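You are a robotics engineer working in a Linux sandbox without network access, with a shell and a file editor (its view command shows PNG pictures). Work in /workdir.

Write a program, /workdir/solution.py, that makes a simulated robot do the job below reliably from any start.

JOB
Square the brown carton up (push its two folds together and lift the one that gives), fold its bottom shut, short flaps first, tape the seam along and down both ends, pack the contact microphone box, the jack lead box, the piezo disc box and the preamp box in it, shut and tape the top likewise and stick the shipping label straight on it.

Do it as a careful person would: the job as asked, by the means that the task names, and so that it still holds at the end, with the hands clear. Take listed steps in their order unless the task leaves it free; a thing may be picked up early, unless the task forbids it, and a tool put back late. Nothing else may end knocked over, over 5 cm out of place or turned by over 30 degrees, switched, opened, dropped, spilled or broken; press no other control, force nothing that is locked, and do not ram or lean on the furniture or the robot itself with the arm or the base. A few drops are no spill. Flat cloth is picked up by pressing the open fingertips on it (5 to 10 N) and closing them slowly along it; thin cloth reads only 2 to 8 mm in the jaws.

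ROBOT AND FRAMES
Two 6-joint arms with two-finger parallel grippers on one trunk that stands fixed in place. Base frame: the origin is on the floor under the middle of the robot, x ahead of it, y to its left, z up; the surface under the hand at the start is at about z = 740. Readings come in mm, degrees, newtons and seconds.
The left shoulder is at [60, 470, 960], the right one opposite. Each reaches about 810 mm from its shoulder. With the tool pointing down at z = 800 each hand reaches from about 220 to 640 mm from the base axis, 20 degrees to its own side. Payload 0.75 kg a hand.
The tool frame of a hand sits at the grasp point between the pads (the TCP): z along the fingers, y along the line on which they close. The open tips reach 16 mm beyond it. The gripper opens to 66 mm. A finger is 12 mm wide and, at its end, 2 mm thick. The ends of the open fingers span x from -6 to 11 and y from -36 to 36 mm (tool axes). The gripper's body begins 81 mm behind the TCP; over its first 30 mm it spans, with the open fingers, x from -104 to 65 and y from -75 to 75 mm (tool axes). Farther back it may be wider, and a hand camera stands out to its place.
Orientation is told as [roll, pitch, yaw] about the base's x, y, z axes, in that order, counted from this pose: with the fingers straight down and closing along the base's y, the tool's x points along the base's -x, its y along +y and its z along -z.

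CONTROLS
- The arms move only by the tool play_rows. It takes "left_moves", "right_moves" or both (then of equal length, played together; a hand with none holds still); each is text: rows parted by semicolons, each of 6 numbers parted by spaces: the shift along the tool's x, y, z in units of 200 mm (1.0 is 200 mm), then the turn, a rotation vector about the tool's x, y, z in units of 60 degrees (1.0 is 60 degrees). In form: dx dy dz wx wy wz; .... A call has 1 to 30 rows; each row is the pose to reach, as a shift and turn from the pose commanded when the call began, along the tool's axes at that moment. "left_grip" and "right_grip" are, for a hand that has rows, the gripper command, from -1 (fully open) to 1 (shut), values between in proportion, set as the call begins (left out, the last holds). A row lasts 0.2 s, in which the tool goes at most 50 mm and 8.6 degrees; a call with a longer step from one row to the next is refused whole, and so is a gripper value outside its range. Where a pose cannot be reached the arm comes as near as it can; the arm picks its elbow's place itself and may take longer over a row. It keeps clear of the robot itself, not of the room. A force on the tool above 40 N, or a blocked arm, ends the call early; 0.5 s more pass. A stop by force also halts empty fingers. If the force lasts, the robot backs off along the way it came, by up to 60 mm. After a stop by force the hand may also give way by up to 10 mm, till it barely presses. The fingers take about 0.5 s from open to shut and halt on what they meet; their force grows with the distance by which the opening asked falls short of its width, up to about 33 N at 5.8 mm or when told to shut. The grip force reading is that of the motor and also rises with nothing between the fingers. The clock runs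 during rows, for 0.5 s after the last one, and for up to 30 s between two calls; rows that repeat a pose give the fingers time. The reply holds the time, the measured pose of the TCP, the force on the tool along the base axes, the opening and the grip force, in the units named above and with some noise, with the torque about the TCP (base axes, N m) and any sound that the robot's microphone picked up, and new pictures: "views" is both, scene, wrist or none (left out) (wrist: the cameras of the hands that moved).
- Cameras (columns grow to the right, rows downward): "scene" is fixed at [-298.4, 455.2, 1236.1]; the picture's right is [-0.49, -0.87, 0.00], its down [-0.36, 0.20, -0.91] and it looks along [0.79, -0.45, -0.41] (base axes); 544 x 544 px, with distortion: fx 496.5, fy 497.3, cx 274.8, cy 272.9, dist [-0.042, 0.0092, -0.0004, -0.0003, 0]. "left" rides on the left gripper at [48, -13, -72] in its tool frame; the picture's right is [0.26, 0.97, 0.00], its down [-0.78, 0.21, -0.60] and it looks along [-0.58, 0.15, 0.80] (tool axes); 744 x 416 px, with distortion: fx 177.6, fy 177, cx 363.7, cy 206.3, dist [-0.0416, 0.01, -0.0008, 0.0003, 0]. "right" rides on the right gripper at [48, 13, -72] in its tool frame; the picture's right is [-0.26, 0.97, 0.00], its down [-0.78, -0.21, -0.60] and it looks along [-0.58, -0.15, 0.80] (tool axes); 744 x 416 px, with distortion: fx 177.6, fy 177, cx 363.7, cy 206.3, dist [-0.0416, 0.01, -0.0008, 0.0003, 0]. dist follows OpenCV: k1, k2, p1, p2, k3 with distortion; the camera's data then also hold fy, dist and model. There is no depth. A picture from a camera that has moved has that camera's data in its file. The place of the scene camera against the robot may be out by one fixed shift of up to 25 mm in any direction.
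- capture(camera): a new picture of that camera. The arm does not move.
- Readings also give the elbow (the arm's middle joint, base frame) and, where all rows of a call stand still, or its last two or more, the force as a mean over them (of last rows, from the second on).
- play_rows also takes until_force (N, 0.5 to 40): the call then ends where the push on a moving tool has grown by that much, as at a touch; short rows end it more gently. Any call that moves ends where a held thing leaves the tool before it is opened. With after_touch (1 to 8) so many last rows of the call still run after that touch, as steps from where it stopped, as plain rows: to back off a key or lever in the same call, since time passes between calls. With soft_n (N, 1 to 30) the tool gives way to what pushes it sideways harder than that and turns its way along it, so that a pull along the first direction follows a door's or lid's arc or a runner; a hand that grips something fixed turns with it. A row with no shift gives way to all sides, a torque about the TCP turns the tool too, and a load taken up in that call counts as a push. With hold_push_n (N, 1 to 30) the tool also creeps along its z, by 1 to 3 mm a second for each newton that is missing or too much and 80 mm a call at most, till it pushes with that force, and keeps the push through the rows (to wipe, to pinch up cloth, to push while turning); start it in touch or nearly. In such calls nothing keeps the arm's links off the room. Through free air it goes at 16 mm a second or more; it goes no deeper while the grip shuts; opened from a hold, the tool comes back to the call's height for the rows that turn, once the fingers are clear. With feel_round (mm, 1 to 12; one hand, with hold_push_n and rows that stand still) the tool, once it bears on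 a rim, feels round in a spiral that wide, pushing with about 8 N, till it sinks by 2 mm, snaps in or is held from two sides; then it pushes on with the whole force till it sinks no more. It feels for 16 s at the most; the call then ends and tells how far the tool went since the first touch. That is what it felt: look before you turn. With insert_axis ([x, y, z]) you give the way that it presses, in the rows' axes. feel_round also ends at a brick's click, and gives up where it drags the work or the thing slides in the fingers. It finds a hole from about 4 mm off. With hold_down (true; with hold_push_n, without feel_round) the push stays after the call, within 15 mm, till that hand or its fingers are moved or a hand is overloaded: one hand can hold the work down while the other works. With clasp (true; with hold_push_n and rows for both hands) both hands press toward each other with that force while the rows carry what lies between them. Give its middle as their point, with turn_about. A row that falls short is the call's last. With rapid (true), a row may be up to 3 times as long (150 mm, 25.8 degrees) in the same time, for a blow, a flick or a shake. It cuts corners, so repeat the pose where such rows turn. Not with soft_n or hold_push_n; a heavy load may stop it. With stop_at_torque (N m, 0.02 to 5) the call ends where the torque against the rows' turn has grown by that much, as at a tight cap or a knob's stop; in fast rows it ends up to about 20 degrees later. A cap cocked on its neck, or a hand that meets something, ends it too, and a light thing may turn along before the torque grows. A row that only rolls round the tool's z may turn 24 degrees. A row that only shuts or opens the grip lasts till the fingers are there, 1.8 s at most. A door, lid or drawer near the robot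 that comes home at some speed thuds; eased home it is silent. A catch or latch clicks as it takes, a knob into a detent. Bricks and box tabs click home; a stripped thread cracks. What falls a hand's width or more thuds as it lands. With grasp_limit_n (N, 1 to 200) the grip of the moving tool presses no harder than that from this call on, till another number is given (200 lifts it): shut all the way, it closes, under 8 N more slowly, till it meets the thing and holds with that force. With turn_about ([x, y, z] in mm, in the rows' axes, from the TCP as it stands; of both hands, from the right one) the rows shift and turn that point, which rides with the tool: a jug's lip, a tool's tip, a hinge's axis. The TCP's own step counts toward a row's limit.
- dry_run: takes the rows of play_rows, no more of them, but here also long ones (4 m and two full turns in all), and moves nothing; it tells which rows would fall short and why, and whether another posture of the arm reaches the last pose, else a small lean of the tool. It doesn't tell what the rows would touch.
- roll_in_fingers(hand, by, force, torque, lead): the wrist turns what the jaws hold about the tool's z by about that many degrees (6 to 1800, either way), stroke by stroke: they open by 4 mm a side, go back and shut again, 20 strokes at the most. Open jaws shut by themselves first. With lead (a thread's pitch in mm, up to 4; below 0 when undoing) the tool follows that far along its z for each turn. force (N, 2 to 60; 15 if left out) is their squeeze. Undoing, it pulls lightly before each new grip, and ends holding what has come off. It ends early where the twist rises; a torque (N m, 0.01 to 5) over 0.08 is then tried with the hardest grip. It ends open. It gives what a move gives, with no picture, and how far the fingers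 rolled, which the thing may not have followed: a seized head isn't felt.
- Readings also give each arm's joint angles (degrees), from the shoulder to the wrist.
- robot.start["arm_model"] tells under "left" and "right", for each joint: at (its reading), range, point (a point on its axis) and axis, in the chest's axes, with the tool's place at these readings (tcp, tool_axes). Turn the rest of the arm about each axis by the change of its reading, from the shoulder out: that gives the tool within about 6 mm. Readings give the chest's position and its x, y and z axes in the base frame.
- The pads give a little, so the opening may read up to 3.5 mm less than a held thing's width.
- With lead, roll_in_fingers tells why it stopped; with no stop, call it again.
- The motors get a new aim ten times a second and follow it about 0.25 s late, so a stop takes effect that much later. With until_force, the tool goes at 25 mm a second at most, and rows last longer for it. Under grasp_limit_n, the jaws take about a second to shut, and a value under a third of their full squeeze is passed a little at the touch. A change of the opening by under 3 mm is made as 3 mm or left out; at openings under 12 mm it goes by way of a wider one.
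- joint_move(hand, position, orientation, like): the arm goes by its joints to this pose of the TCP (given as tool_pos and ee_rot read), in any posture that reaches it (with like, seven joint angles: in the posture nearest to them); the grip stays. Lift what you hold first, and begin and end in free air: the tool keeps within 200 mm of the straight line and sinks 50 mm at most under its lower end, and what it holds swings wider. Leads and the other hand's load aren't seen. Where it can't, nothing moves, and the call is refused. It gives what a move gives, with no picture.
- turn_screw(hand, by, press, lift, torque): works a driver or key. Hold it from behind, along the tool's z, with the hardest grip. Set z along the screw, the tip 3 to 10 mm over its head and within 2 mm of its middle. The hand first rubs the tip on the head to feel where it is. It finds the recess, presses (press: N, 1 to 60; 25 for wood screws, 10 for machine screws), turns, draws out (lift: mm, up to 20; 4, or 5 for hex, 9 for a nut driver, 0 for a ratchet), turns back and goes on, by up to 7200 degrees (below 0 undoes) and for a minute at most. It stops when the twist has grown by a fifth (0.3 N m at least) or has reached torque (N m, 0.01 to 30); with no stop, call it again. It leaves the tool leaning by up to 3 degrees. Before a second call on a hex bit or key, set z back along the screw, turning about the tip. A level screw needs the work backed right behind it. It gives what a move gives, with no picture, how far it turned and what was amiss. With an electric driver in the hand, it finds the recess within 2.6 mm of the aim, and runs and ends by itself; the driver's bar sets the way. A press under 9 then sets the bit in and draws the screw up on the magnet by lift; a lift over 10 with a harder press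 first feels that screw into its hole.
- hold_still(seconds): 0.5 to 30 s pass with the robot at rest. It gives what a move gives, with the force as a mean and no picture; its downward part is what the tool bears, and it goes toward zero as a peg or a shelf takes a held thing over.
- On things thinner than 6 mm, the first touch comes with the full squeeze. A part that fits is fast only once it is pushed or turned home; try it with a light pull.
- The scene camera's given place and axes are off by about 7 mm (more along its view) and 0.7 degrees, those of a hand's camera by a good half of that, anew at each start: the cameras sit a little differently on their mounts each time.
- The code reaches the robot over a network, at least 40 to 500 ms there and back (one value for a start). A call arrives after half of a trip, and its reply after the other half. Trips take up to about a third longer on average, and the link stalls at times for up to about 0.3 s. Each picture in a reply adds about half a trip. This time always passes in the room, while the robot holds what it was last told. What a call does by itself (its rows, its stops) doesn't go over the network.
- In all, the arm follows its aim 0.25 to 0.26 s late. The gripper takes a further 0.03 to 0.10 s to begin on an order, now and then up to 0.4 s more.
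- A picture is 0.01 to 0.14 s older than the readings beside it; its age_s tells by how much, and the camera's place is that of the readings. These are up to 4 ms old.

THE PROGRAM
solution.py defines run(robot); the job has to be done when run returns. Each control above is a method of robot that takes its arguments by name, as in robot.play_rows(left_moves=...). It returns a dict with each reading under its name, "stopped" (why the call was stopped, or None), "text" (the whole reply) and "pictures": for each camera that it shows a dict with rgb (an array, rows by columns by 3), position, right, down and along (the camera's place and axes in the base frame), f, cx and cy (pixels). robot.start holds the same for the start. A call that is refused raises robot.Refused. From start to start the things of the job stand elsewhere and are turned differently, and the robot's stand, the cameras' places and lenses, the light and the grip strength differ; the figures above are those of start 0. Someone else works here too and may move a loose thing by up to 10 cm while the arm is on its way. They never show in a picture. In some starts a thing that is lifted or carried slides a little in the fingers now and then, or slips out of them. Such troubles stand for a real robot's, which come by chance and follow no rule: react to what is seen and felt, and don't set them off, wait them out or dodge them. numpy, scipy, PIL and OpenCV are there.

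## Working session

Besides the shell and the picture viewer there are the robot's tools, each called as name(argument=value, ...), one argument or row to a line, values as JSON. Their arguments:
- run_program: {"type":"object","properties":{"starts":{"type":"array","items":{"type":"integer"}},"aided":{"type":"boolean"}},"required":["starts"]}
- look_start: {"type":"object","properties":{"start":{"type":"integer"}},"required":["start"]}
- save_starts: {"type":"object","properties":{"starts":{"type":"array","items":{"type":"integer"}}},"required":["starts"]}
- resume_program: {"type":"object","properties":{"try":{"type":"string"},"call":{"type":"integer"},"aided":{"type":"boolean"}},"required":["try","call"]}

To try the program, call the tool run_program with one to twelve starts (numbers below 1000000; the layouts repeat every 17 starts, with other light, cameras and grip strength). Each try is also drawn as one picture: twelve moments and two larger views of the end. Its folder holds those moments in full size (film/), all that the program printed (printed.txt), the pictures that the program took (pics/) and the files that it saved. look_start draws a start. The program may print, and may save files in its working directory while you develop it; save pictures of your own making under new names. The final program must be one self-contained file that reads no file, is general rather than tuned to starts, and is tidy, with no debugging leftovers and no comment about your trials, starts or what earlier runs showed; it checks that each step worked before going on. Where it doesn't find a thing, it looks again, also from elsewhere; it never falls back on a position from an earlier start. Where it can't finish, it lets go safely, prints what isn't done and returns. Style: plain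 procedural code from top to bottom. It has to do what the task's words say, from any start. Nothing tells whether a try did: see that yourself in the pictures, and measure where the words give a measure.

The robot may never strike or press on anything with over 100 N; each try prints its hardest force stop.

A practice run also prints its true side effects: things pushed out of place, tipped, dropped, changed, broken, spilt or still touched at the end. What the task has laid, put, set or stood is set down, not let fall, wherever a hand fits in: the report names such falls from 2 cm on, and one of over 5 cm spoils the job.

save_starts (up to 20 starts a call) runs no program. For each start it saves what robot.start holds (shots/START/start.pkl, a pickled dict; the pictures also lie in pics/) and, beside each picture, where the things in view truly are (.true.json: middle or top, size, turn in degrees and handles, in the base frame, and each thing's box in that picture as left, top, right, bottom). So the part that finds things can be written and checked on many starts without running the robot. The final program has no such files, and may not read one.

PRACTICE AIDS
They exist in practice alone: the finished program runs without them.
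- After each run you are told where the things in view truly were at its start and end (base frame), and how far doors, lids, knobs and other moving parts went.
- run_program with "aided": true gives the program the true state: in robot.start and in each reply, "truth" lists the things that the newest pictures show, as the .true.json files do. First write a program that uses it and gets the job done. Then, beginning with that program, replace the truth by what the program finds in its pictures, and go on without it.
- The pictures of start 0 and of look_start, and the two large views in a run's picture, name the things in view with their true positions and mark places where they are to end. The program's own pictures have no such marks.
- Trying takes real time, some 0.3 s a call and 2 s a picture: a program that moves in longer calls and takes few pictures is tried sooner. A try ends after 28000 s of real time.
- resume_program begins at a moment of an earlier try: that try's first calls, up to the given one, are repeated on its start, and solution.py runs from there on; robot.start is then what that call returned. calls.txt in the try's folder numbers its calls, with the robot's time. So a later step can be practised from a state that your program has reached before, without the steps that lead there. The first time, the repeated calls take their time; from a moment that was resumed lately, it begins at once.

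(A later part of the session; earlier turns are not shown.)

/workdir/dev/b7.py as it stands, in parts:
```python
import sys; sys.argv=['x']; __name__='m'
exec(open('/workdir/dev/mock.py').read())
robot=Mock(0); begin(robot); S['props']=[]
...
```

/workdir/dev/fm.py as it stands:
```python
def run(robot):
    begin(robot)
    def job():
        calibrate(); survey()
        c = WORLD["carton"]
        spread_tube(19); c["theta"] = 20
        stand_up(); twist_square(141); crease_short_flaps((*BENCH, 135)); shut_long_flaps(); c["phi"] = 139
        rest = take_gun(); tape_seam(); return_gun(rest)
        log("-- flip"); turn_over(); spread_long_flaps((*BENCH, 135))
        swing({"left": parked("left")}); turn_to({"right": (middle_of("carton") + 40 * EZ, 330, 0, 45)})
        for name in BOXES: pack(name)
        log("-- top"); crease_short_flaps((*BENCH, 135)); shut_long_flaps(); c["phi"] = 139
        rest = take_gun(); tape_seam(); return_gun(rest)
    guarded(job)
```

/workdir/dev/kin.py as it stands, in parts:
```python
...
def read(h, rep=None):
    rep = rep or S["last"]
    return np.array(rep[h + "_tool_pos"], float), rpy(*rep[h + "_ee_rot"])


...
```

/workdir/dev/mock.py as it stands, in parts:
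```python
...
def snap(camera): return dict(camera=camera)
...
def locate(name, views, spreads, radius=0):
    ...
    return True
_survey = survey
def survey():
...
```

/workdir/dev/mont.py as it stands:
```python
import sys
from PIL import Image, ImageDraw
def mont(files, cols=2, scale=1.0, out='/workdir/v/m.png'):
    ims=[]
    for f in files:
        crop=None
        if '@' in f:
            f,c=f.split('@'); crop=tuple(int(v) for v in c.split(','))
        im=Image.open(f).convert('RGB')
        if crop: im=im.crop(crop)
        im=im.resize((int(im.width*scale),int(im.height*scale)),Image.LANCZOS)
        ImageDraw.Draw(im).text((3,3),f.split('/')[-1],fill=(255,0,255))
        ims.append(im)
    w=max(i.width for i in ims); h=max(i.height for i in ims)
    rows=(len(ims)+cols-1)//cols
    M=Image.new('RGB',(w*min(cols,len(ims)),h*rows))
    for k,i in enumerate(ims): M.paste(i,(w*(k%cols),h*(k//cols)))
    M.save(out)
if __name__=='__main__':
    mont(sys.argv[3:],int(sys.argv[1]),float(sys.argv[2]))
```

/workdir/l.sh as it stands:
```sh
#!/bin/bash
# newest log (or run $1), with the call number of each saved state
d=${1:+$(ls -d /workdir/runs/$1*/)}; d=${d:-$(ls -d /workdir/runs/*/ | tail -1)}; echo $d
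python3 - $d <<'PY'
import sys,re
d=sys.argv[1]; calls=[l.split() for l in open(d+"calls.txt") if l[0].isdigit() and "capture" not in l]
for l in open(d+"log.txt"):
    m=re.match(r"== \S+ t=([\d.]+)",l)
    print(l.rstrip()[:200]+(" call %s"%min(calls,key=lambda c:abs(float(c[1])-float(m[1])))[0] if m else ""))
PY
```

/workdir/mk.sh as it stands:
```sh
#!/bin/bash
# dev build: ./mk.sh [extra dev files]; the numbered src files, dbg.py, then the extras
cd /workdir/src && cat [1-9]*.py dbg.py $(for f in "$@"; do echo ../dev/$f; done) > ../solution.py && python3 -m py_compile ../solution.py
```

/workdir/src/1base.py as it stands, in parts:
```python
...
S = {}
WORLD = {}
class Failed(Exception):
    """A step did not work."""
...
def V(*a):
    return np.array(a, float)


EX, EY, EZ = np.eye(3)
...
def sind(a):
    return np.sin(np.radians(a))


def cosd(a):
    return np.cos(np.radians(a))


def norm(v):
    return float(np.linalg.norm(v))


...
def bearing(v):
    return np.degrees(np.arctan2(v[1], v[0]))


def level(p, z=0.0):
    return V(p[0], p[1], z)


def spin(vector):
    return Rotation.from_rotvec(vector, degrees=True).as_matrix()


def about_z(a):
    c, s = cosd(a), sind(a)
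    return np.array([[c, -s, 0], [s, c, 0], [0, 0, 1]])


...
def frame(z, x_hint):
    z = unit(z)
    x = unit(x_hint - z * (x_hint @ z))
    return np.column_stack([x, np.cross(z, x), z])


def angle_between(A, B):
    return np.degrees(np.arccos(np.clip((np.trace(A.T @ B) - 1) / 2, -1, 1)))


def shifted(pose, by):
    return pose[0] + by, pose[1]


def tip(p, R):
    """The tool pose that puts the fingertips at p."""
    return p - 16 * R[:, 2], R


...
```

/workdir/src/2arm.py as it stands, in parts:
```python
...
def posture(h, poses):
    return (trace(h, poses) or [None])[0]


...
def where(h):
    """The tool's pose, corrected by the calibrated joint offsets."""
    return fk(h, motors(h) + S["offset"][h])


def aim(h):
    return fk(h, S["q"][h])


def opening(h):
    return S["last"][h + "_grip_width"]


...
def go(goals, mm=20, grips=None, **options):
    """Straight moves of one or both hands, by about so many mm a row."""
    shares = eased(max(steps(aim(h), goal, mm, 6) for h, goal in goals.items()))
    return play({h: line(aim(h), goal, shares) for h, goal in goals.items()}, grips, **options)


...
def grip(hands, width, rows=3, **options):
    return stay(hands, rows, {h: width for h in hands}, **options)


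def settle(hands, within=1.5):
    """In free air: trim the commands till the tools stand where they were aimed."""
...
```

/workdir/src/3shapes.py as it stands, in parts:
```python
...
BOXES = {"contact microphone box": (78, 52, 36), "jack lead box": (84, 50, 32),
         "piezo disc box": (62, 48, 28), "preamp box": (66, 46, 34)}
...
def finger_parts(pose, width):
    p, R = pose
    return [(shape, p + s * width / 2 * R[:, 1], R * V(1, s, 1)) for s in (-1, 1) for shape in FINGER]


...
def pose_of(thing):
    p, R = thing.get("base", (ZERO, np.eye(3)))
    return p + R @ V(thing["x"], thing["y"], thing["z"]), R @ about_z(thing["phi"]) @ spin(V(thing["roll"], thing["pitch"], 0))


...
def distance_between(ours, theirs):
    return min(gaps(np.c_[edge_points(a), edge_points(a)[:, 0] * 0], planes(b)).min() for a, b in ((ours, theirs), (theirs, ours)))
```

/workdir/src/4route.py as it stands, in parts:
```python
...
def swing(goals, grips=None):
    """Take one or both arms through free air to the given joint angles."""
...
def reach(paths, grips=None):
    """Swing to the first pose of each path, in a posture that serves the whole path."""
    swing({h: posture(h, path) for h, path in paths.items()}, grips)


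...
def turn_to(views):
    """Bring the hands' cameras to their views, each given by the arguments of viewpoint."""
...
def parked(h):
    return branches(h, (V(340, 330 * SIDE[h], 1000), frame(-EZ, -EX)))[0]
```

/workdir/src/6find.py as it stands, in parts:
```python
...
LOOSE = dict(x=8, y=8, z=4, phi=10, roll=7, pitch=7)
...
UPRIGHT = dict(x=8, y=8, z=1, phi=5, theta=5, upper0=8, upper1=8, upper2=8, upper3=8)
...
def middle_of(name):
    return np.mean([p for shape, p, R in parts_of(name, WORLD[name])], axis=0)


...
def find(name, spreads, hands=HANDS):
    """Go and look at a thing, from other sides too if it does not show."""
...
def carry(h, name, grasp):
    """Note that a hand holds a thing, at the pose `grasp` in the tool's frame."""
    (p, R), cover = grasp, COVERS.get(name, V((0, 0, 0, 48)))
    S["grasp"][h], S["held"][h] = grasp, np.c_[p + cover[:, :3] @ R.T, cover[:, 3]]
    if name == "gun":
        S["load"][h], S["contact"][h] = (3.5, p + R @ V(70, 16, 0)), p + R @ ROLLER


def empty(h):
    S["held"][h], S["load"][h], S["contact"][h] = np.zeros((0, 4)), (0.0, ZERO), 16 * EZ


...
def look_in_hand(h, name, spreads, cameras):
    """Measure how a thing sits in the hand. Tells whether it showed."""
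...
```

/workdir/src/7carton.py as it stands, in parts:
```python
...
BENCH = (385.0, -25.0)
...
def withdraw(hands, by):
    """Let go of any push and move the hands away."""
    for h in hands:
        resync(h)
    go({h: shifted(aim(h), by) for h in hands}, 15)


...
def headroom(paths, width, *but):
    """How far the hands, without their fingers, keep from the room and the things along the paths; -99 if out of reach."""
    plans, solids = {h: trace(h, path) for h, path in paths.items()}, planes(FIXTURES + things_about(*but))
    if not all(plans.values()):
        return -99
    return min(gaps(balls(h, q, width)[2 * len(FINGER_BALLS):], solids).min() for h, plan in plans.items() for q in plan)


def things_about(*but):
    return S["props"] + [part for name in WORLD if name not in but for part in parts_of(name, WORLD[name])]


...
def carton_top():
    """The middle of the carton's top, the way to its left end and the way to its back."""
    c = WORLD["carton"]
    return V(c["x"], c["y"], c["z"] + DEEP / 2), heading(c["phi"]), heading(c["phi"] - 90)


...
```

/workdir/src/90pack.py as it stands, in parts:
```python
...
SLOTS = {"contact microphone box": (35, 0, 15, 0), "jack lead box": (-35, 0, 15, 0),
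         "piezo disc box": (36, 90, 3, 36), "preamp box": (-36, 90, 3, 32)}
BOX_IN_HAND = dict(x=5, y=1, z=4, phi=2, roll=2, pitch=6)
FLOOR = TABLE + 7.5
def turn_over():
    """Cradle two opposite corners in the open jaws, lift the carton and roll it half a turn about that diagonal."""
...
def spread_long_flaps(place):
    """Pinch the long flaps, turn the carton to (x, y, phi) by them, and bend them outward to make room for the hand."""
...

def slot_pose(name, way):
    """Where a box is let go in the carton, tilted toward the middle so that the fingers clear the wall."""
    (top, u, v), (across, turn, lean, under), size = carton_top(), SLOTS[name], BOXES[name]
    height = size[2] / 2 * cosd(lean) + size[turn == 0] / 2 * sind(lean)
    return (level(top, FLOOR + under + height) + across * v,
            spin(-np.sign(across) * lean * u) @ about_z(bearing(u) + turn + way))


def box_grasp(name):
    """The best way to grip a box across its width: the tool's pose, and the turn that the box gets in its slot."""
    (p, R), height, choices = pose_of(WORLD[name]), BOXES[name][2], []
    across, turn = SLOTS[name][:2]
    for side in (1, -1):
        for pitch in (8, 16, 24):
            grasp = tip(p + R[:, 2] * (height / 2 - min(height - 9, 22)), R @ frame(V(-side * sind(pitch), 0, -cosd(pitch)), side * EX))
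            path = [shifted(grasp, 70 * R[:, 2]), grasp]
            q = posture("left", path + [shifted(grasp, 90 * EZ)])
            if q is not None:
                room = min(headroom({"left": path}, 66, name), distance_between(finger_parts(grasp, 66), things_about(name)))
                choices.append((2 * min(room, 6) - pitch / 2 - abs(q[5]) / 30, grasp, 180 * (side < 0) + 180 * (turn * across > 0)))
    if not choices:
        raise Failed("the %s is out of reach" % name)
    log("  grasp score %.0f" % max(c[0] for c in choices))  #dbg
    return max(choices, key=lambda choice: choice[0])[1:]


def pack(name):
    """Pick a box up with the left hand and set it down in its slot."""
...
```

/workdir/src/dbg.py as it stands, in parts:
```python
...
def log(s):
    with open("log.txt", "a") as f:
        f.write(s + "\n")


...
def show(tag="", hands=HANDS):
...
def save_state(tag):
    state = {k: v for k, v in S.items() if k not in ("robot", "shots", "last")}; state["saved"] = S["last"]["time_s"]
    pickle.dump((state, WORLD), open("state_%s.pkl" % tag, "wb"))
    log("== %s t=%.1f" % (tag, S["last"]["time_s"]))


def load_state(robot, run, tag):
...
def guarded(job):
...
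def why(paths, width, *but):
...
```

resume_program(
  try="062_start0",
  call=99,
  aided=true,
)

```text
start 0: the program ran to its end; ended at 353 s after 86 calls; force stops 0; side effects: none; picture: runs/066_start0/film.png
truly, at the start (base frame, mm): brown carton middle [424.0, 85.0, 742.0], turned -90.0 degrees; contact microphone box middle [418.0, 416.0, 767.0], turned 76.0 degrees; brown carton inside top [382.0, 85.0, 818.0], turned -90.0 degrees; jack lead box middle [453.0, 251.0, 764.0], turned -176.0 degrees; piezo disc box middle [603.0, 314.0, 762.0], turned 47.0 degrees; preamp box middle [312.0, 270.0, 766.0], turned 41.0 degrees; shipping label middle [427.0, -441.0, 815.0], turned -84.0 degrees; brown carton back bottom flap middle [338.0, -65.0, 751.0], turned to 0.0 degrees (shut 90.0, open 0.0); brown carton back wall middle [425.0, -65.0, 751.0], turned to 178.0 degrees (shut 90.0, open 0.0); brown carton right bottom flap middle [342.0, -95.0, 744.0], turned to -0.0 degrees (shut 90.0, open 0.0); brown carton front bottom flap middle [338.0, 85.0, 742.0], turned to 0.0 degrees (shut 90.0, open 0.0); brown carton left bottom flap middle [342.0, 115.0, 748.0], turned to 0.0 degrees (shut 90.0, open 0.0); brown carton back top flap middle [511.0, -65.0, 751.0], turned to 0.0 degrees (shut 90.0, open 0.0); brown carton left wall middle [424.0, 115.0, 748.0], turned to 2.0 degrees (shut 90.0, open 0.0); brown carton front top flap middle [511.0, 85.0, 742.0], turned to 0.0 degrees (shut 90.0, open 0.0); brown carton left top flap middle [507.0, 115.0, 748.0], turned to 0.0 degrees (shut 90.0, open 0.0)
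truly, at the end (base frame, mm): brown carton middle [340.0, -85.0, 864.0], turned -41.0 degrees; contact microphone box middle [418.0, 416.0, 767.0], turned 76.0 degrees; brown carton inside top [390.0, -27.0, 906.0], turned -41.0 degrees; jack lead box middle [453.0, 251.0, 764.0], turned -176.0 degrees; piezo disc box middle [603.0, 314.0, 762.0], turned 47.0 degrees; preamp box middle [312.0, 270.0, 766.0], turned 41.0 degrees; shipping label middle [427.0, -441.0, 815.0], turned -84.0 degrees; brown carton front bottom flap middle [365.0, -56.0, 912.0], turned to 90.3 degrees (shut 90.0, open 0.0); brown carton left bottom flap middle [337.0, 21.0, 908.0], turned to 90.0 degrees (shut 90.0, open 0.0); brown carton back bottom flap middle [411.0, 6.0, 912.0], turned to 90.3 degrees (shut 90.0, open 0.0); brown carton right bottom flap middle [439.0, -71.0, 908.0], turned to 90.2 degrees (shut 90.0, open 0.0); brown carton left wall middle [307.0, 45.0, 864.0], turned to 92.4 degrees (shut 90.0, open 0.0); brown carton back wall middle [436.0, 35.0, 864.0], turned to 87.6 degrees (shut 90.0, open 0.0); brown carton right wall middle [469.0, -95.0, 864.0], turned to 92.4 degrees (shut 90.0, open 0.0); brown carton front top flap middle [341.0, -85.0, 778.0], turned to 0.6 degrees (shut 90.0, open 0.0); brown carton left top flap middle [306.0, 45.0, 782.0], turned to -1.3 degrees (shut 90.0, open 0.0)
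truly, parts that move: brown carton back bottom flap turns from 90 (shut) to 0 (open) degrees: 0 at the start, 0 to 90.3 on the way, 90.3 at the end; brown carton back wall turns from 90 (shut) to 0 (open) degrees: 178 at the start, 87.6 to 178 on the way, 87.6 at the end; brown carton right bottom flap turns from 90 (shut) to 0 (open) degrees: -0 at the start, -0 to 90.2 on the way, 90.2 at the end; brown carton front bottom flap turns from 90 (shut) to 0 (open) degrees: 0 at the start, 0 to 90.3 on the way, 90.3 at the end; brown carton left bottom flap turns from 90 (shut) to 0 (open) degrees: 0 at the start, 0 to 90 on the way, 90 at the end; brown carton back top flap turns from 90 (shut) to 0 (open) degrees: 0 at the start, 0 to 9.4 on the way, 2 at the end; brown carton left wall turns from 90 (shut) to 0 (open) degrees: 2 at the start, 2 to 92.4 on the way, 92.4 at the end; brown carton front top flap turns from 90 (shut) to 0 (open) degrees: 0 at the start, -2.2 to 4.8 on the way, 0.6 at the end
```

```bash
cd /workdir && ./l.sh | cut -c1-150
```

```text
/workdir/runs/066_start0/
  see#2 gun 0.78 [1,-0,0] phi 0 tilt 88 || err [-3, -2, -1] yaw 36 tilt 88
grasp [ 2.6  0.3 -1.2] [157.1  32.9 103.4]
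  see#4 carton 0.92 [389,-27,863] phi 139 th 90 92/92/88/92 || [389,-24,864] yaw -41 tilt 90 phi 139 th 92 b 90/90/90/? t 3/-1/?/?
  -142 -52 -40 read [-143,-3,-54] F [4,-5,-2] w 21.8 true [-143,2,-52] lean -40 tip 0 c [2,1]
  -130 -52 -40 read [-130,0,-55] F [-9,11,-6] w 21.8 true [-132,5,-56] lean -40 tip -0 c [2,1]
  -120 -52 -40 read [-117,-1,-52] F [-13,10,-6] w 21.8 true [-120,2,-52] lean -39 tip -1 c [2,1]
  -120 -30 -38 read [-115,0,-27] F [-6,3,-12] w 21.9 true [-120,5,-31] lean -36 tip -1 c [2,1] r
  -120  -8 -28 read [-115,2,-5] F [-9,11,-6] w 21.9 true [-120,7,-8] lean -26 tip -1 c [2,1]
  -118   8 -21 read [-110,1,8] F [-4,5,-6] w 21.9 true [-116,6,6] lean -20 tip -0 c [2,1]
  -116   9 -21 read [-110,0,9] F [-6,8,-6] w 21.9 true [-115,5,6] lean -20 tip -0 c [2,1]
  -112  10 -21 read [-108,1,11] F [-6,8,-5] w 21.9 true [-114,7,9] lean -20 tip -1 c [2,1]
  -110  11 -21 read [-97,3,16] F [-5,11,-4] w 21.9 true [-101,10,13] lean -21 tip -1 c [2,1]
   -98  14 -20 read [-93,2,14] F [-3,6,-1] w 21.8 true [-95,6,14] lean -20 tip -0 c [2,1] r
   -80  14 -18 read [-75,-2,12] F [-5,9,4] w 21.8 true [-75,1,14] lean -19 tip 0 c [2,1] r
   -55  14 -16 read [-55,-1,12] F [-4,8,6] w 21.8 true [-54,1,13] lean -16 tip 0 c [2,1] r
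   -30  14 -15 read [-29,-1,11] F [-4,8,5] w 21.8 true [-28,1,14] lean -16 tip 0 c [2,1] r
behind t=281.5 | l [419,33,930] off [0,-2,5] F [3,-2,24] w 65.8
  see#6 carton 0.80 [385,-22,863] phi 139 th 90 92/92/88/92 || [389,-24,864] yaw -41 tilt 90 phi 139 th 92 b 90/90/90/? t 3/-1/4/?
     5  14 -12 read [9,0,11] F [-2,7,5] w 21.8 true [11,3,14] lean -13 tip -0 c [-4,2] rr
    40  14  -5 read [40,-5,12] F [-2,-7,1] w 21.8 true [42,-5,13] lean -6 tip 1 c [-4,3] r
    70  14  12 read [69,2,12] F [-4,-5,4] w 21.9 true [71,3,14] lean 12 tip 0 c [-3,7] r
  see#8 carton 0.82 [389,-18,863] phi 139 th 90 92/92/88/92 || [393,-19,864] yaw -41 tilt 90 th 92 b 90/90/90/? t 8/-1/-1/1
    92  14  28 read [90,1,12] F [-6,-7,0] w 21.8 true [92,0,14] lean 28 tip 1 c [-4,5] r
   108  13  40 read [111,0,4] F [-10,-10,-6] w 21.8 true [114,-1,5] lean 38 tip 0 c [-4,5]
   118   4  48 read [115,2,-2] F [-9,-9,-5] w 21.8 true [116,1,0] lean 47 tip 0 c [-4,5]
   120 -12  55 read [115,2,-18] F [-10,-11,-5] w 21.8 true [117,0,-17] lean 53 tip 0 c [-4,5]
   120 -32  59 read [114,0,-38] F [-10,-10,-4] w 21.8 true [116,0,-37] lean 58 tip 0 c [-4,5]
   120 -52  59 read [114,0,-49] F [2,0,-1] w 21.8 true [117,-1,-49] lean 58 tip 0 c [-4,5]
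   120 -52  50 read [114,-2,-50] F [14,13,-7] w 21.8 true [115,-2,-48] lean 51 tip 0 c [-4,5]
   120 -52  42 read [114,-1,-51] F [14,12,-6] w 21.8 true [115,-2,-49] lean 43 tip 0 c [-4,5]
   123 -52  35 read [118,0,-51] F [11,11,-5] w 21.8 true [119,-2,-50] lean 35 tip 0 c [-4,5] snap
   150 -42  35 read [157,0,-40] F [-8,-9,-6] w 21.8 true [158,0,-39] lean 33 tip -0 c [-4,5]
   150  39  15 read [148,2,35] F [2,3,-8] w 21.8 true [151,1,38] lean 14 tip 1 c [-4,5]
== taped t=317.5 call 169
gun down t=334.7 | r [397,-285,769] off [3,3,3] F [-3,-3,4] w 21.8
  see#10 gun 0.85 [398,-286,770] phi 7 tilt 0 || err [-1, -1, 1] yaw -1 tilt 0
  see#13 carton 0.87 [387,-26,864] phi 139 th 92 89/87/86/91 || [388,-25,864] yaw -41 tilt 90 phi 139 th 92 b 90/90/90/90 t 2/-1/1/1
== bottom t=351.6 call 182
```

```bash
cd /workdir; ls v | tr '\n' ' '; ls start0/pics
```

```text
d0 d10 d12 d16 d2 fit.pkl m.png scene_0.png scene_12.png scene_6.png z.png 000_left.json
000_left.png
000_right.json
000_right.png
000_scene.json
000_scene.png
```

```bash
cd /workdir && python3 dev/mont.py 1 5 runs/066_start0/pics/$(ls runs/066_start0/pics | grep scene.png | tail -1)@80,120,290,300
```

```text
(no output)
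```

View /workdir/v/m.png

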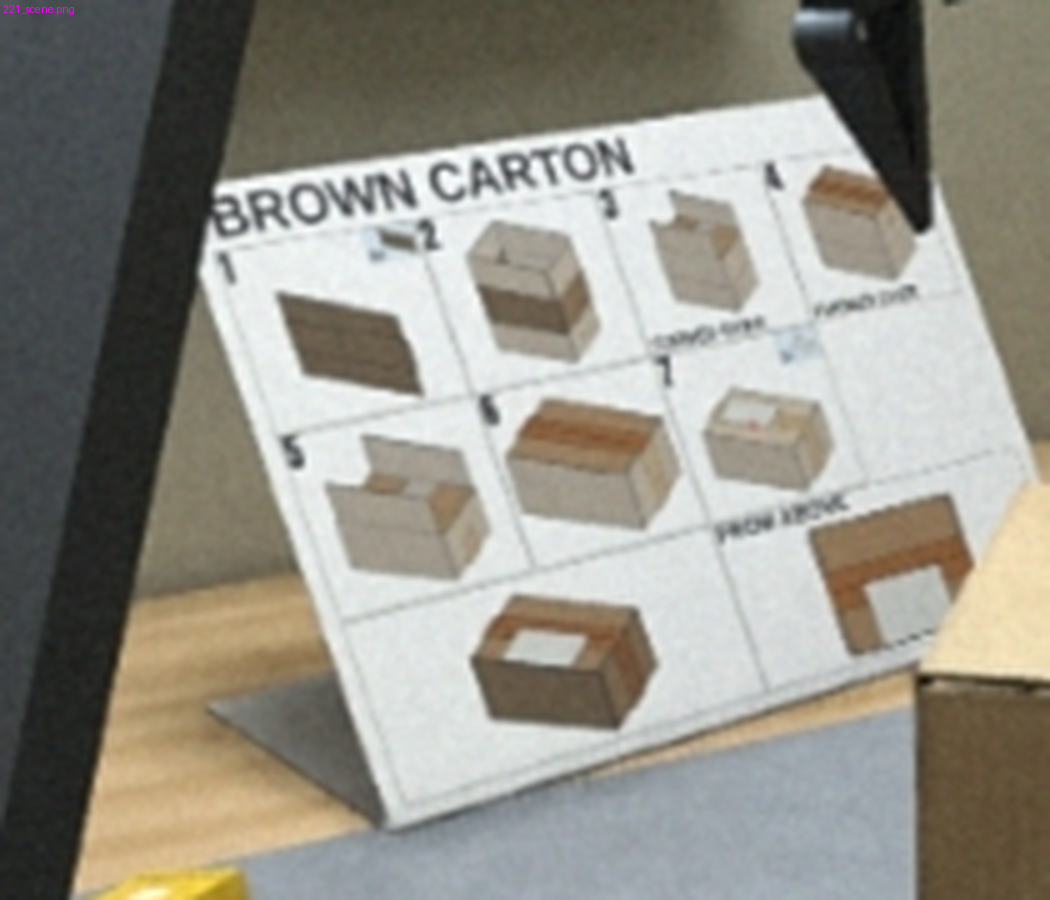

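```bash
cd /workdir && python3 - <<'EOF'
p='src/90pack.py'; s=open(p).read()
a=s.index("SLOTS = "); b=s.index("BOX_IN_HAND")
s=s[:a]+'''SLOTS = {"contact microphone box": (35, 0, -15, 16, 0), "jack lead box": (-35, 0, 15, 16, 0),
         "piezo disc box": (37, 90, 10, 12, 36), "preamp box": (-37, -90, -10, 12, 32)}
'''+s[b:]
a=s.index("def slot_pose")
s=s[:a]+'''def pitched(roll, pitch):
    """Tool axes that point down, leaning about the x axis by roll and toward it by pitch."""
    return spin(roll * EX) @ frame(V(-sind(pitch), 0, -cosd(pitch)), EX)


def slot_pose(name):
    """The tool's pose that sets the held box down in its slot. The hand leans clear of the carton's wall."""
    (top, u, v), (across, turn, roll, pitch, under), (place, axes) = carton_top(), SLOTS[name], S["grasp"]["left"]
    R = about_z(bearing(u) + turn) @ pitched(roll, pitch)
    return level(top, FLOOR + under + np.abs(R @ axes)[2] @ BOXES[name] / 2) + across * v - R @ place, R


def box_grasp(name):
    """The tool's pose for the best grip across a box's width."""
    (p, R), height, choices = pose_of(WORLD[name]), BOXES[name][2], []
    for turn, roll, pitch in ((a, b, c) for a in (0, 180) for b in (0, -12, 12) for c in (6, 15, 24)):
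        grasp = tip(p + R[:, 2] * (height / 2 - min(height - 9 - abs(roll) / 2, 22)), R @ about_z(turn) @ pitched(roll, pitch))
        path = [shifted(grasp, -70 * grasp[1][:, 2]), grasp, shifted(grasp, 80 * EZ)]
        q = posture("left", path)
        if q is not None:
            room = min(headroom({"left": path}, 66, name), distance_between(finger_parts(grasp, 66), things_about(name)))
            choices.append((2 * min(room, 6) - abs(pitch - 15) / 3 - abs(roll) / 2 - abs(q[5]) / 30 + min(q[2] - 55, 0) / 2, grasp))
    if not choices:
        raise Failed("the %s is out of reach" % name)
    log("  grasp score %.0f" % max(c[0] for c in choices))  #dbg
    return max(choices, key=lambda choice: choice[0])[1]


def holds(h, width):
    return abs(opening(h) - width + 1) < 4


def pick_box(name):
    """Pick a box up with the left hand. Tells whether it is in the jaws."""
    h = "left"
    find(name, LOOSE, [h])
    for _ in range(3):
        grasp, place = box_grasp(name), middle_of(name)
        reach({h: [shifted(grasp, -70 * grasp[1][:, 2]), grasp, shifted(grasp, 80 * EZ)]}, {h: 66})
        settle([h])
        if not locate(name, [snap(h), snap("scene")], LOOSE):
            return False
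        if norm(middle_of(name) - place) < 10:
            break
    (p, R), shift = pose_of(WORLD[name]), middle_of(name) - place
    grasp = min((shifted(grasp, shift), box_grasp(name)), key=lambda pose: -1 if angle_between(pose[1], grasp[1]) > 40 else -2 * (pose[1] is not grasp[1]))
    go({h: shifted(grasp, -35 * grasp[1][:, 2])}, 14)
    settle([h])
    if go({h: grasp}, 7):
        grip([h], 0, 6, grasp_limit_n=14)
    show("held", [h])  #dbg
    if not holds(h, BOXES[name][1]):
        grip([h], 66)
    withdraw([h], 80 * EZ)
    if not holds(h, BOXES[name][1]):
        return False
    carry(h, name, (grasp[1].T @ (p - grasp[0]), grasp[1].T @ R))
    del WORLD[name]
    return True


def put_box(name):
    """Set the held box down in its slot. Tells whether it was still in the jaws by then."""
    h, width, (across, turn) = "left", BOXES[name][1], SLOTS[name][:2]
    put, (top, u, v) = slot_pose(name), carton_top()
    reach({h: [(level(put[0], 900) + 25 * u, put[1]), put]})
    settle([h])
    look_in_hand(h, name, BOX_IN_HAND, [h, "right"])
    locate("carton", [snap(camera) for camera in ("right", "scene")], UPRIGHT)
    if holds(h, width):
        put = slot_pose(name)
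        held = S["held"][h]; empty(h); why({h: [shifted(put, 50 * EZ), put]}, width + 7, *BOXES); S["held"][h] = held  #dbg
        go({h: shifted(put, -42 * put[1][:, 2] * cosd(turn) + 25 * EZ * abs(sind(turn)))}, 16)
        settle([h])
        go({h: put}, 6)
        show("put", [h])  #dbg
    held, (p, R), (place, axes) = holds(h, width), where(h), S["grasp"][h]
    WORLD[name] = dict(zip("xy", p + R @ place), z=FLOOR + SLOTS[name][4] + BOXES[name][2] / 2, phi=bearing(R @ axes[:, 0]), roll=0, pitch=0)
    grip([h], width + 7, grasp_limit_n=200)
    empty(h)
    go({h: shifted(aim(h), -40 * put[1][:, 2])}, 10)
    go({h: (level(put[0], 900) + 25 * u, put[1])})
    locate(name, [snap(h), snap("right")], LOOSE, 0)
    return held
'''
s=s.replace('''    (p, R), shift = pose_of(WORLD[name]), middle_of(name) - place
    grasp = min((shifted(grasp, shift), box_grasp(name)), key=lambda pose: -1 if angle_between(pose[1], grasp[1]) > 40 else -2 * (pose[1] is not grasp[1]))
''','''    p, R = pose_of(WORLD[name])
    grasp = p + R @ held[0], R @ held[1]
''').replace('''        grasp, place = box_grasp(name), middle_of(name)
''','''        grasp, (p, R) = box_grasp(name), pose_of(WORLD[name])
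        held = R.T @ (grasp[0] - p), R.T @ grasp[1]
''').replace("if norm(middle_of(name) - place) < 10:","if norm(middle_of(name) - p) < 10 and angle_between(pose_of(WORLD[name])[1], R) < 12:")
open(p,'w').write(s)
p='dev/fm.py'; s=open(p).read()
s=s.replace("for name in BOXES: pack(name)","for name in BOXES: pick_box(name); put_box(name)")
open(p,'w').write(s)
p='dev/mock.py'; s=open(p).read()
s=s.replace("_survey = survey","def holds(h, width): return True\n_survey = survey")
open(p,'w').write(s)
EOF
./mk.sh fm.py; python3 dev/mock.py $(seq 0 16) | grep -v " ok:"; grep -v "read\|t=\|grasp \[" /tmp/mock/log.txt | sed 's/grasp score/g/g; s/ step.*ball/ b/; s/ at \[[^]]*\]//' | tr '\n' ';' | sed 's/####/\n##/g; s/  */ /g; s/room //g' | cut -c1-260
```

```text
call 234 hands within 2
call 235 hands within 3
call 238 hands within 2
call 239 hands within 3
call 240 hands within 2
call 241 hands within 3
call 236 hands within 2
call 237 hands within 3
call 235 hands within 2
call 236 hands within 3
call 232 hands within 2
call 233 hands within 3
call 231 hands within 2
call 232 hands within 3
call 242 hands within 2
call 243 hands within 3
call 235 hands within 2
call 236 hands within 3
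call 229 hands within 2
call 230 hands within 3
call 238 hands within 2
call 239 hands within 3
call 229 hands within 2
call 230 hands within 3
call 230 hands within 2
call 231 hands within 3
call 239 hands within 2
call 240 hands within 3
call 233 hands within 2
call 234 hands within 3
call 243 hands within 2
call 244 hands within 3

## 0;lane -36 12;19;22;45;-- flip; l 17 slab b 11; g 12; l 3 carton6 b 0; g 9; l 4 carton0 b 4; g 11; l 5 carton4 b 4; g 11; l 6 carton4 b 0;-- top;32;26;
## 1;lane -30 11;19;22;45;-- flip; l 17 slab b 11; g 10; l 3 carton6 b 0; g 11; l 4 carton0 b 4; g 11; l 5 carton4 b 4; g 9; l 6 carton4 b 0;-- top;32;26;
## 2;lane -24 12;19;22;45;-- flip; l 17 slab b 11; g 10; l 3 carton6 b 0; g 8; l 4 carton0 b 4; g 8; l 5 carton4 b 4; g 11; l 6 carton4 b 0;-- top;32;26;
## 3;lane -30 11;19;22;45;-- flip; l 17 slab b 11; g 11; l 3 carton6 b 0; g 9; l 4 carton0 b 4; g 9; l 5 carton4 b 4; g 10; l 6 carton4 b 0;-- top;32;26;
## 4;lane -30 11;19;22;45;-- flip; l 17 slab b 11; g 12; l 3 carton6 b 0; g 11; l 4 carton0 b 4; g 10; l 5 carton4 b 4; g 8; l 6 carton4 b 0;-- top;32;26;
## 5;lane -36 -4;19;22;45;-- flip; l 17 slab b 11; g 12; l 3 carton6 b 0; g 10; l 4 carton0 b 4; g 7; l 5 carton4 b 4; g 10; l 6 carton4 b 0;-- top;32;26;
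## 6;lane -30 11;19;22;45;-- flip; l 17 slab b 11; g 12; l 3 carton6 b 0; g 8; l 4 carton0 b 4; g 9; l 5 carton4 b 4; g 8; l 6 carton4 b 0;-- top;32;26;
## 7;lane -30 11;19;22;45;-- flip; l 17 slab b 11; g 9; l 3 carton6 b 0; g 8; l 4 carton0 b 4; g 10; l 5 carton4 b 4; g 9; l 6 carton4 b 0;-- top;32;26;
## 8;lane -6 4;19;22;45;-- flip; l 17 slab b 11; g 12; l 3 carton6 b 0; g 11; l 4 carton0 b 4; g 12; l 5 carton4 b 4; g 10; l 6 carton4 b 0;-- top;32;26;
## 9;lane -30 11;19;22;45;-- flip; l 17 slab b 11; g 9; l 3 carton6 b 0; g 10; l 4 carton0 b 4; g 11; l 5 carton4 b 4; g 9; l 6 carton4 b 0;-- top;32;26;
## 10;lane -6 4;19;22;45;-- flip; l 17 slab b 5; g 12; l 3 carton6 b 0; g 11; l 4 carton0 b 4; g 9;Traceback (most recent call last): | Failed: there is no free way for the arms;
## 11;lane -30 11;19;22;45;-- flip; l 17 slab b 5; g 10; l 3 carton6 b 0; g 11; l 4 carton0 b 4; g 10; l 5 carton4 b 4; g 8; l 6 carton4 b 0;-- top;32;26;
## 12;lane -30 11;18;22;45;-- flip; l 5 preamp0 b 11; g 10; l 3 carton6 b 0; g 9; l 4 carton0 b 4; g 9; l 5 carton4 b 4; g 11; l 6 carton4 b 0;-- top;32;26;
## 13;lane -30 8;19;22;45;-- flip; l 17 slab b 11; g 9; l 3 carton6 b 0; g 9; l 4 carton0 b 4; g 11; l 5 carton4 b 4; g 9; l 6 carton4 b 0;-- top;32;26;
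## 14;lane -30 11;19;22;45;-- flip; l 17 slab b 11; g 10; l 3 carton6 b 0; g 9; l 4 carton0 b 4; g 9; l 5 carton4 b 4; g 11; l 6 carton4 b 0;-- top;32;26;
## 15;lane -30 11;19;22;45;-- flip; l 17 slab b 11; g 9; l 3 carton6 b 0; g 11; l 4 carton0 b 4; g 9; l 5 carton4 b 4; g 11; l 6 carton4 b 0;-- top;32;26;
## 16;lane -36 3;19;22;45;-- flip; l 17 slab b 11; g 11; l 3 carton6 b 0; g 8; l 4 carton0 b 4; g 11; l 5 carton4 b 4; g 11; l 6 carton4 b 0;-- top;32;26;
```

```bash
cd /workdir && cat > dev/f5.py <<'EOF'
def run(robot):
    load_state(robot, "066_start0", "bottom")
    def job():
        turn_over(); find("carton", UPRIGHT); save_state("flipped")
        spread_long_flaps((*BENCH, 135)); find("carton", UPRIGHT); save_state("spread")
        swing({"left": parked("left")}); turn_to({"right": (middle_of("carton") + 40 * EZ, 330, 0, 45)})
        for name in BOXES:
            log(name + " %s" % (pick_box(name) and put_box(name))); save_state(name[:3])
        find("carton", UPRIGHT); save_state("packed")
    guarded(job)
EOF
./mk.sh f5.py && echo ok
```

```text
ok
```

resume_program(
  try="066_start0",
  call=182,
  aided=true,
)

```text
start 0: the program ran to its end; ended at 644 s after 149 calls; force stops 0; side effects: none; picture: runs/067_start0/film.png
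truly, at the start (base frame, mm): brown carton middle [424.0, 85.0, 742.0], turned -90.0 degrees; contact microphone box middle [418.0, 416.0, 767.0], turned 76.0 degrees; brown carton inside top [382.0, 85.0, 818.0], turned -90.0 degrees; jack lead box middle [453.0, 251.0, 764.0], turned -176.0 degrees; piezo disc box middle [603.0, 314.0, 762.0], turned 47.0 degrees; preamp box middle [312.0, 270.0, 766.0], turned 41.0 degrees; shipping label middle [427.0, -441.0, 815.0], turned -84.0 degrees; brown carton back bottom flap middle [338.0, -65.0, 751.0], turned to 0.0 degrees (shut 90.0, open 0.0); brown carton back wall middle [425.0, -65.0, 751.0], turned to 178.0 degrees (shut 90.0, open 0.0); brown carton right bottom flap middle [342.0, -95.0, 744.0], turned to -0.0 degrees (shut 90.0, open 0.0); brown carton front bottom flap middle [338.0, 85.0, 742.0], turned to 0.0 degrees (shut 90.0, open 0.0); brown carton left bottom flap middle [342.0, 115.0, 748.0], turned to 0.0 degrees (shut 90.0, open 0.0); brown carton back top flap middle [511.0, -65.0, 751.0], turned to 0.0 degrees (shut 90.0, open 0.0); brown carton left wall middle [424.0, 115.0, 748.0], turned to 2.0 degrees (shut 90.0, open 0.0); brown carton front top flap middle [511.0, 85.0, 742.0], turned to 0.0 degrees (shut 90.0, open 0.0); brown carton left top flap middle [507.0, 115.0, 748.0], turned to 0.0 degrees (shut 90.0, open 0.0)
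truly, at the end (base frame, mm): brown carton middle [444.0, 24.0, 790.0], turned -54.0 degrees; contact microphone box middle [418.0, 5.0, 765.0], turned 29.0 degrees; brown carton inside top [381.0, -21.0, 748.0], turned -54.0 degrees; jack lead box middle [349.0, -39.0, 763.0], turned -146.0 degrees; piezo disc box middle [411.0, 3.0, 797.0], turned 126.0 degrees; preamp box middle [351.0, -36.0, 796.0], turned -56.0 degrees; shipping label middle [427.0, -441.0, 815.0], turned -84.0 degrees; brown carton back top flap middle [291.0, -79.0, 861.0], turned to -52.4 degrees (shut 90.0, open 0.0); brown carton left top flap middle [317.0, 69.0, 872.0], turned to -1.3 degrees (shut 90.0, open 0.0); brown carton right top flap middle [442.0, -105.0, 872.0], turned to 1.0 degrees (shut 90.0, open 0.0); brown carton front top flap middle [458.0, 34.0, 872.0], turned to -26.5 degrees (shut 90.0, open 0.0); brown carton back wall middle [316.0, -61.0, 790.0], turned to 87.8 degrees (shut 90.0, open 0.0); brown carton left wall middle [317.0, 68.0, 790.0], turned to 92.2 degrees (shut 90.0, open 0.0); brown carton right wall middle [442.0, -106.0, 790.0], turned to 92.2 degrees (shut 90.0, open 0.0); brown carton back bottom flap middle [347.0, -39.0, 742.0], turned to 90.2 degrees (shut 90.0, open 0.0); brown carton left bottom flap middle [338.0, 36.0, 746.0], turned to 89.9 degrees (shut 90.0, open 0.0)
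truly, parts that move: brown carton back bottom flap turns from 90 (shut) to 0 (open) degrees: 0 at the start, 0 to 90.3 on the way, 90.2 at the end; brown carton back wall turns from 90 (shut) to 0 (open) degrees: 178 at the start, 87.6 to 178 on the way, 87.8 at the end; brown carton right bottom flap turns from 90 (shut) to 0 (open) degrees: -0 at the start, -0 to 90 on the way, 89.9 at the end; brown carton front bottom flap turns from 90 (shut) to 0 (open) degrees: 0 at the start, 0 to 90.3 on the way, 90.2 at the end; brown carton left bottom flap turns from 90 (shut) to 0 (open) degrees: 0 at the start, 0 to 90 on the way, 89.9 at the end; brown carton back top flap turns from 90 (shut) to 0 (open) degrees: 0 at the start, -85.6 to 9.4 on the way, -52.4 at the end; brown carton left wall turns from 90 (shut) to 0 (open) degrees: 2 at the start, 2 to 92.4 on the way, 92.2 at the end; brown carton front top flap turns from 90 (shut) to 0 (open) degrees: 0 at the start, -61.7 to 4.8 on the way, -26.5 at the end
```

```bash
cd /workdir && ./l.sh | cut -c1-170
```

```text
/workdir/runs/067_start0/
  room l 17 slab step 51/55 ball 0 at [208, 158, 881] | r -9 gun0 step 40/47 ball 11 at [475, -194, 807]
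clasp 3 t=368.9 | l [357,88,856] off [-1,0,-1] F [-10,16,2] w 66.0 | r [420,-143,857] off [4,-2,0] F [0,-13,2] w 66.0
up 3 t=371.2 | l [374,98,926] off [-3,-3,-2] F [-2,9,-6] w 66.0 | r [426,-135,927] off [3,-5,0] F [3,-10,-5] w 66.0
rolled -4 t=380.4 | l [384,103,960] off [2,1,1] F [-6,13,1] w 66.0 | r [414,-127,959] off [-4,4,-1] F [-8,-13,1] w 66.0
  see#3 carton 0.95 [380,-12,790] phi 80 th 88 -1/-3/3/1 || [382,-10,790] yaw -99 tilt 90 phi 81 th 92 b 90/90/?/90 t 1/-1/0/1
== flipped t=399.5 call 192
pinch t=414.1 | l [464,27,901] off [0,2,-2] F [-10,9,0] w 2.4 | r [296,-47,903] off [0,1,0] F [1,2,5] w 2.4
   !! 433.0 stopped in row 13 (left hand): the held thing left the tool; the commanded pose is now the measured one
  see#6 carton 0.93 [380,-21,790] phi 125 th 88 -28/-1/-53/-1 || [381,-19,790] yaw -54 tilt 90 phi 125 th 92 b 90/90/?/90 t -52/-1/-26/1
== spread t=439.1 call 208
  see#8 contac 0.87 [417,414,766] phi -14 tilt 0 || err [-1, -2, -1] yaw -0 tilt 0
  grasp score 12
  see#10 contac 0.87 [418,415,767] phi -14 tilt 0 || err [0, -1, 0] yaw 0 tilt 0
held t=458.2 | l [414,416,778] off [0,0,0] F [-3,2,4] w 50.8
  see#12 contac 0.53 [-0,1,-0] phi -0 tilt 15 || err [-1, -1, -1] yaw 54 tilt 15
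  see#14 carton 0.88 [380,-20,790] phi 125 th 88 -29/-3/-53/-2 || [381,-18,790] yaw -54 tilt 90 th 92 b 90/90/90/? t -52/-1/-26/1
  room l 3 carton6 step 2/3 ball 0 at [325, -21, 858]
put t=477.4 | l [402,2,782] off [-2,0,-2] F [-6,8,3] w 50.8
  see#16 contac 0.61 [409,3,764] phi -53 tilt 2 || err [-1, -1, -1] yaw 0 tilt 0
contact microphone box True
== con t=482.7 call 235
  see#18 jack l 0.88 [453,249,764] phi 94 tilt 12 || err [0, -2, 0] yaw 0 tilt 11
  grasp score 10
  see#20 jack l 0.92 [452,249,764] phi 94 tilt 12 || err [-1, -2, 0] yaw -0 tilt 11
held t=500.9 | l [451,252,772] off [-1,1,-2] F [-2,1,3] w 49.0
  see#22 jack l 0.79 [-1,-1,2] phi -0 tilt 15 || err [-2, -2, 0] yaw 54 tilt 15
  see#24 carton 0.93 [382,-18,790] phi 125 th 88 -30/-2/-53/-2 || [384,-16,790] yaw -55 tilt 90 th 92 b 90/90/90/? t -52/-1/-26/1
  room l 5 carton0 step 2/3 ball 4 at [400, 34, 854]
put t=522.0 | l [348,-33,781] off [-3,0,2] F [-6,8,2] w 49.0
  see#26 jack l 0.75 [348,-40,762] phi 124 tilt 1 || err [-1, -1, -1] yaw -0 tilt 0
jack lead box True
== jac t=527.3 call 263
  see#28 piezo  0.85 [604,311,761] phi -43 tilt 13 || err [1, -3, -1] yaw 0 tilt 13
  grasp score 9
  see#30 piezo  0.85 [603,312,762] phi -44 tilt 13 || err [0, -2, 0] yaw -1 tilt 13
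held t=552.5 | l [603,315,775] off [0,-1,3] F [8,-2,5] w 46.8
  see#32 piezo  0.74 [1,1,-2] phi -1 tilt 10 || err [-2, -1, -1] yaw -36 tilt 10
  see#34 carton 0.93 [379,-19,789] phi 125 th 88 -29/-4/-53/-2 || [380,-19,790] yaw -54 tilt 90 phi 126 th 92 b ?/90/90/? t -52/-1/-26/1
  room l -1 carton1 step 2/3 ball 5 at [441, 52, 932]
put t=581.3 | l [404,3,816] off [-1,2,1] F [-2,4,2] w 46.8
  see#36 piezo  0.82 [409,3,796] phi 36 tilt 1 || err [-2, 0, -1] yaw 0 tilt 0
piezo disc box True
== pie t=587.0 call 297
  see#38 preamp 0.91 [311,270,767] phi -48 tilt 2 || err [-1, 0, 1] yaw 1 tilt 0
  grasp score 12
  see#40 preamp 0.91 [311,269,767] phi -48 tilt 2 || err [-1, -1, 1] yaw 1 tilt 0
held t=604.5 | l [309,271,777] off [1,-1,-1] F [-2,1,3] w 45.1
  see#42 preamp 0.81 [-0,1,-1] phi -1 tilt 9 || err [-2, -2, -1] yaw -35 tilt 9
  see#44 carton 0.92 [378,-19,790] phi 125 th 88 -29/-2/-53/-2 || [380,-18,790] yaw -54 tilt 90 th 92 b 90/90/90/? t -52/-1/-26/1
  room l 8 carton4 step 2/3 ball 0 at [324, 33, 894]
put t=627.4 | l [350,-35,814] off [0,2,3] F [-1,0,2] w 45.1
  see#46 preamp 0.84 [348,-38,795] phi -145 tilt 2 || err [-3, -2, -1] yaw 1 tilt 0
preamp box True
== pre t=632.6 call 324
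  see#49 carton 0.91 [378,-20,790] phi 125 th 88 -28/-1/-53/-1 || [380,-19,790] yaw -54 tilt 90 phi 126 th 92 b 90/90/?/? t -52/-1/-26/1
== packed t=643.0 call 328
```

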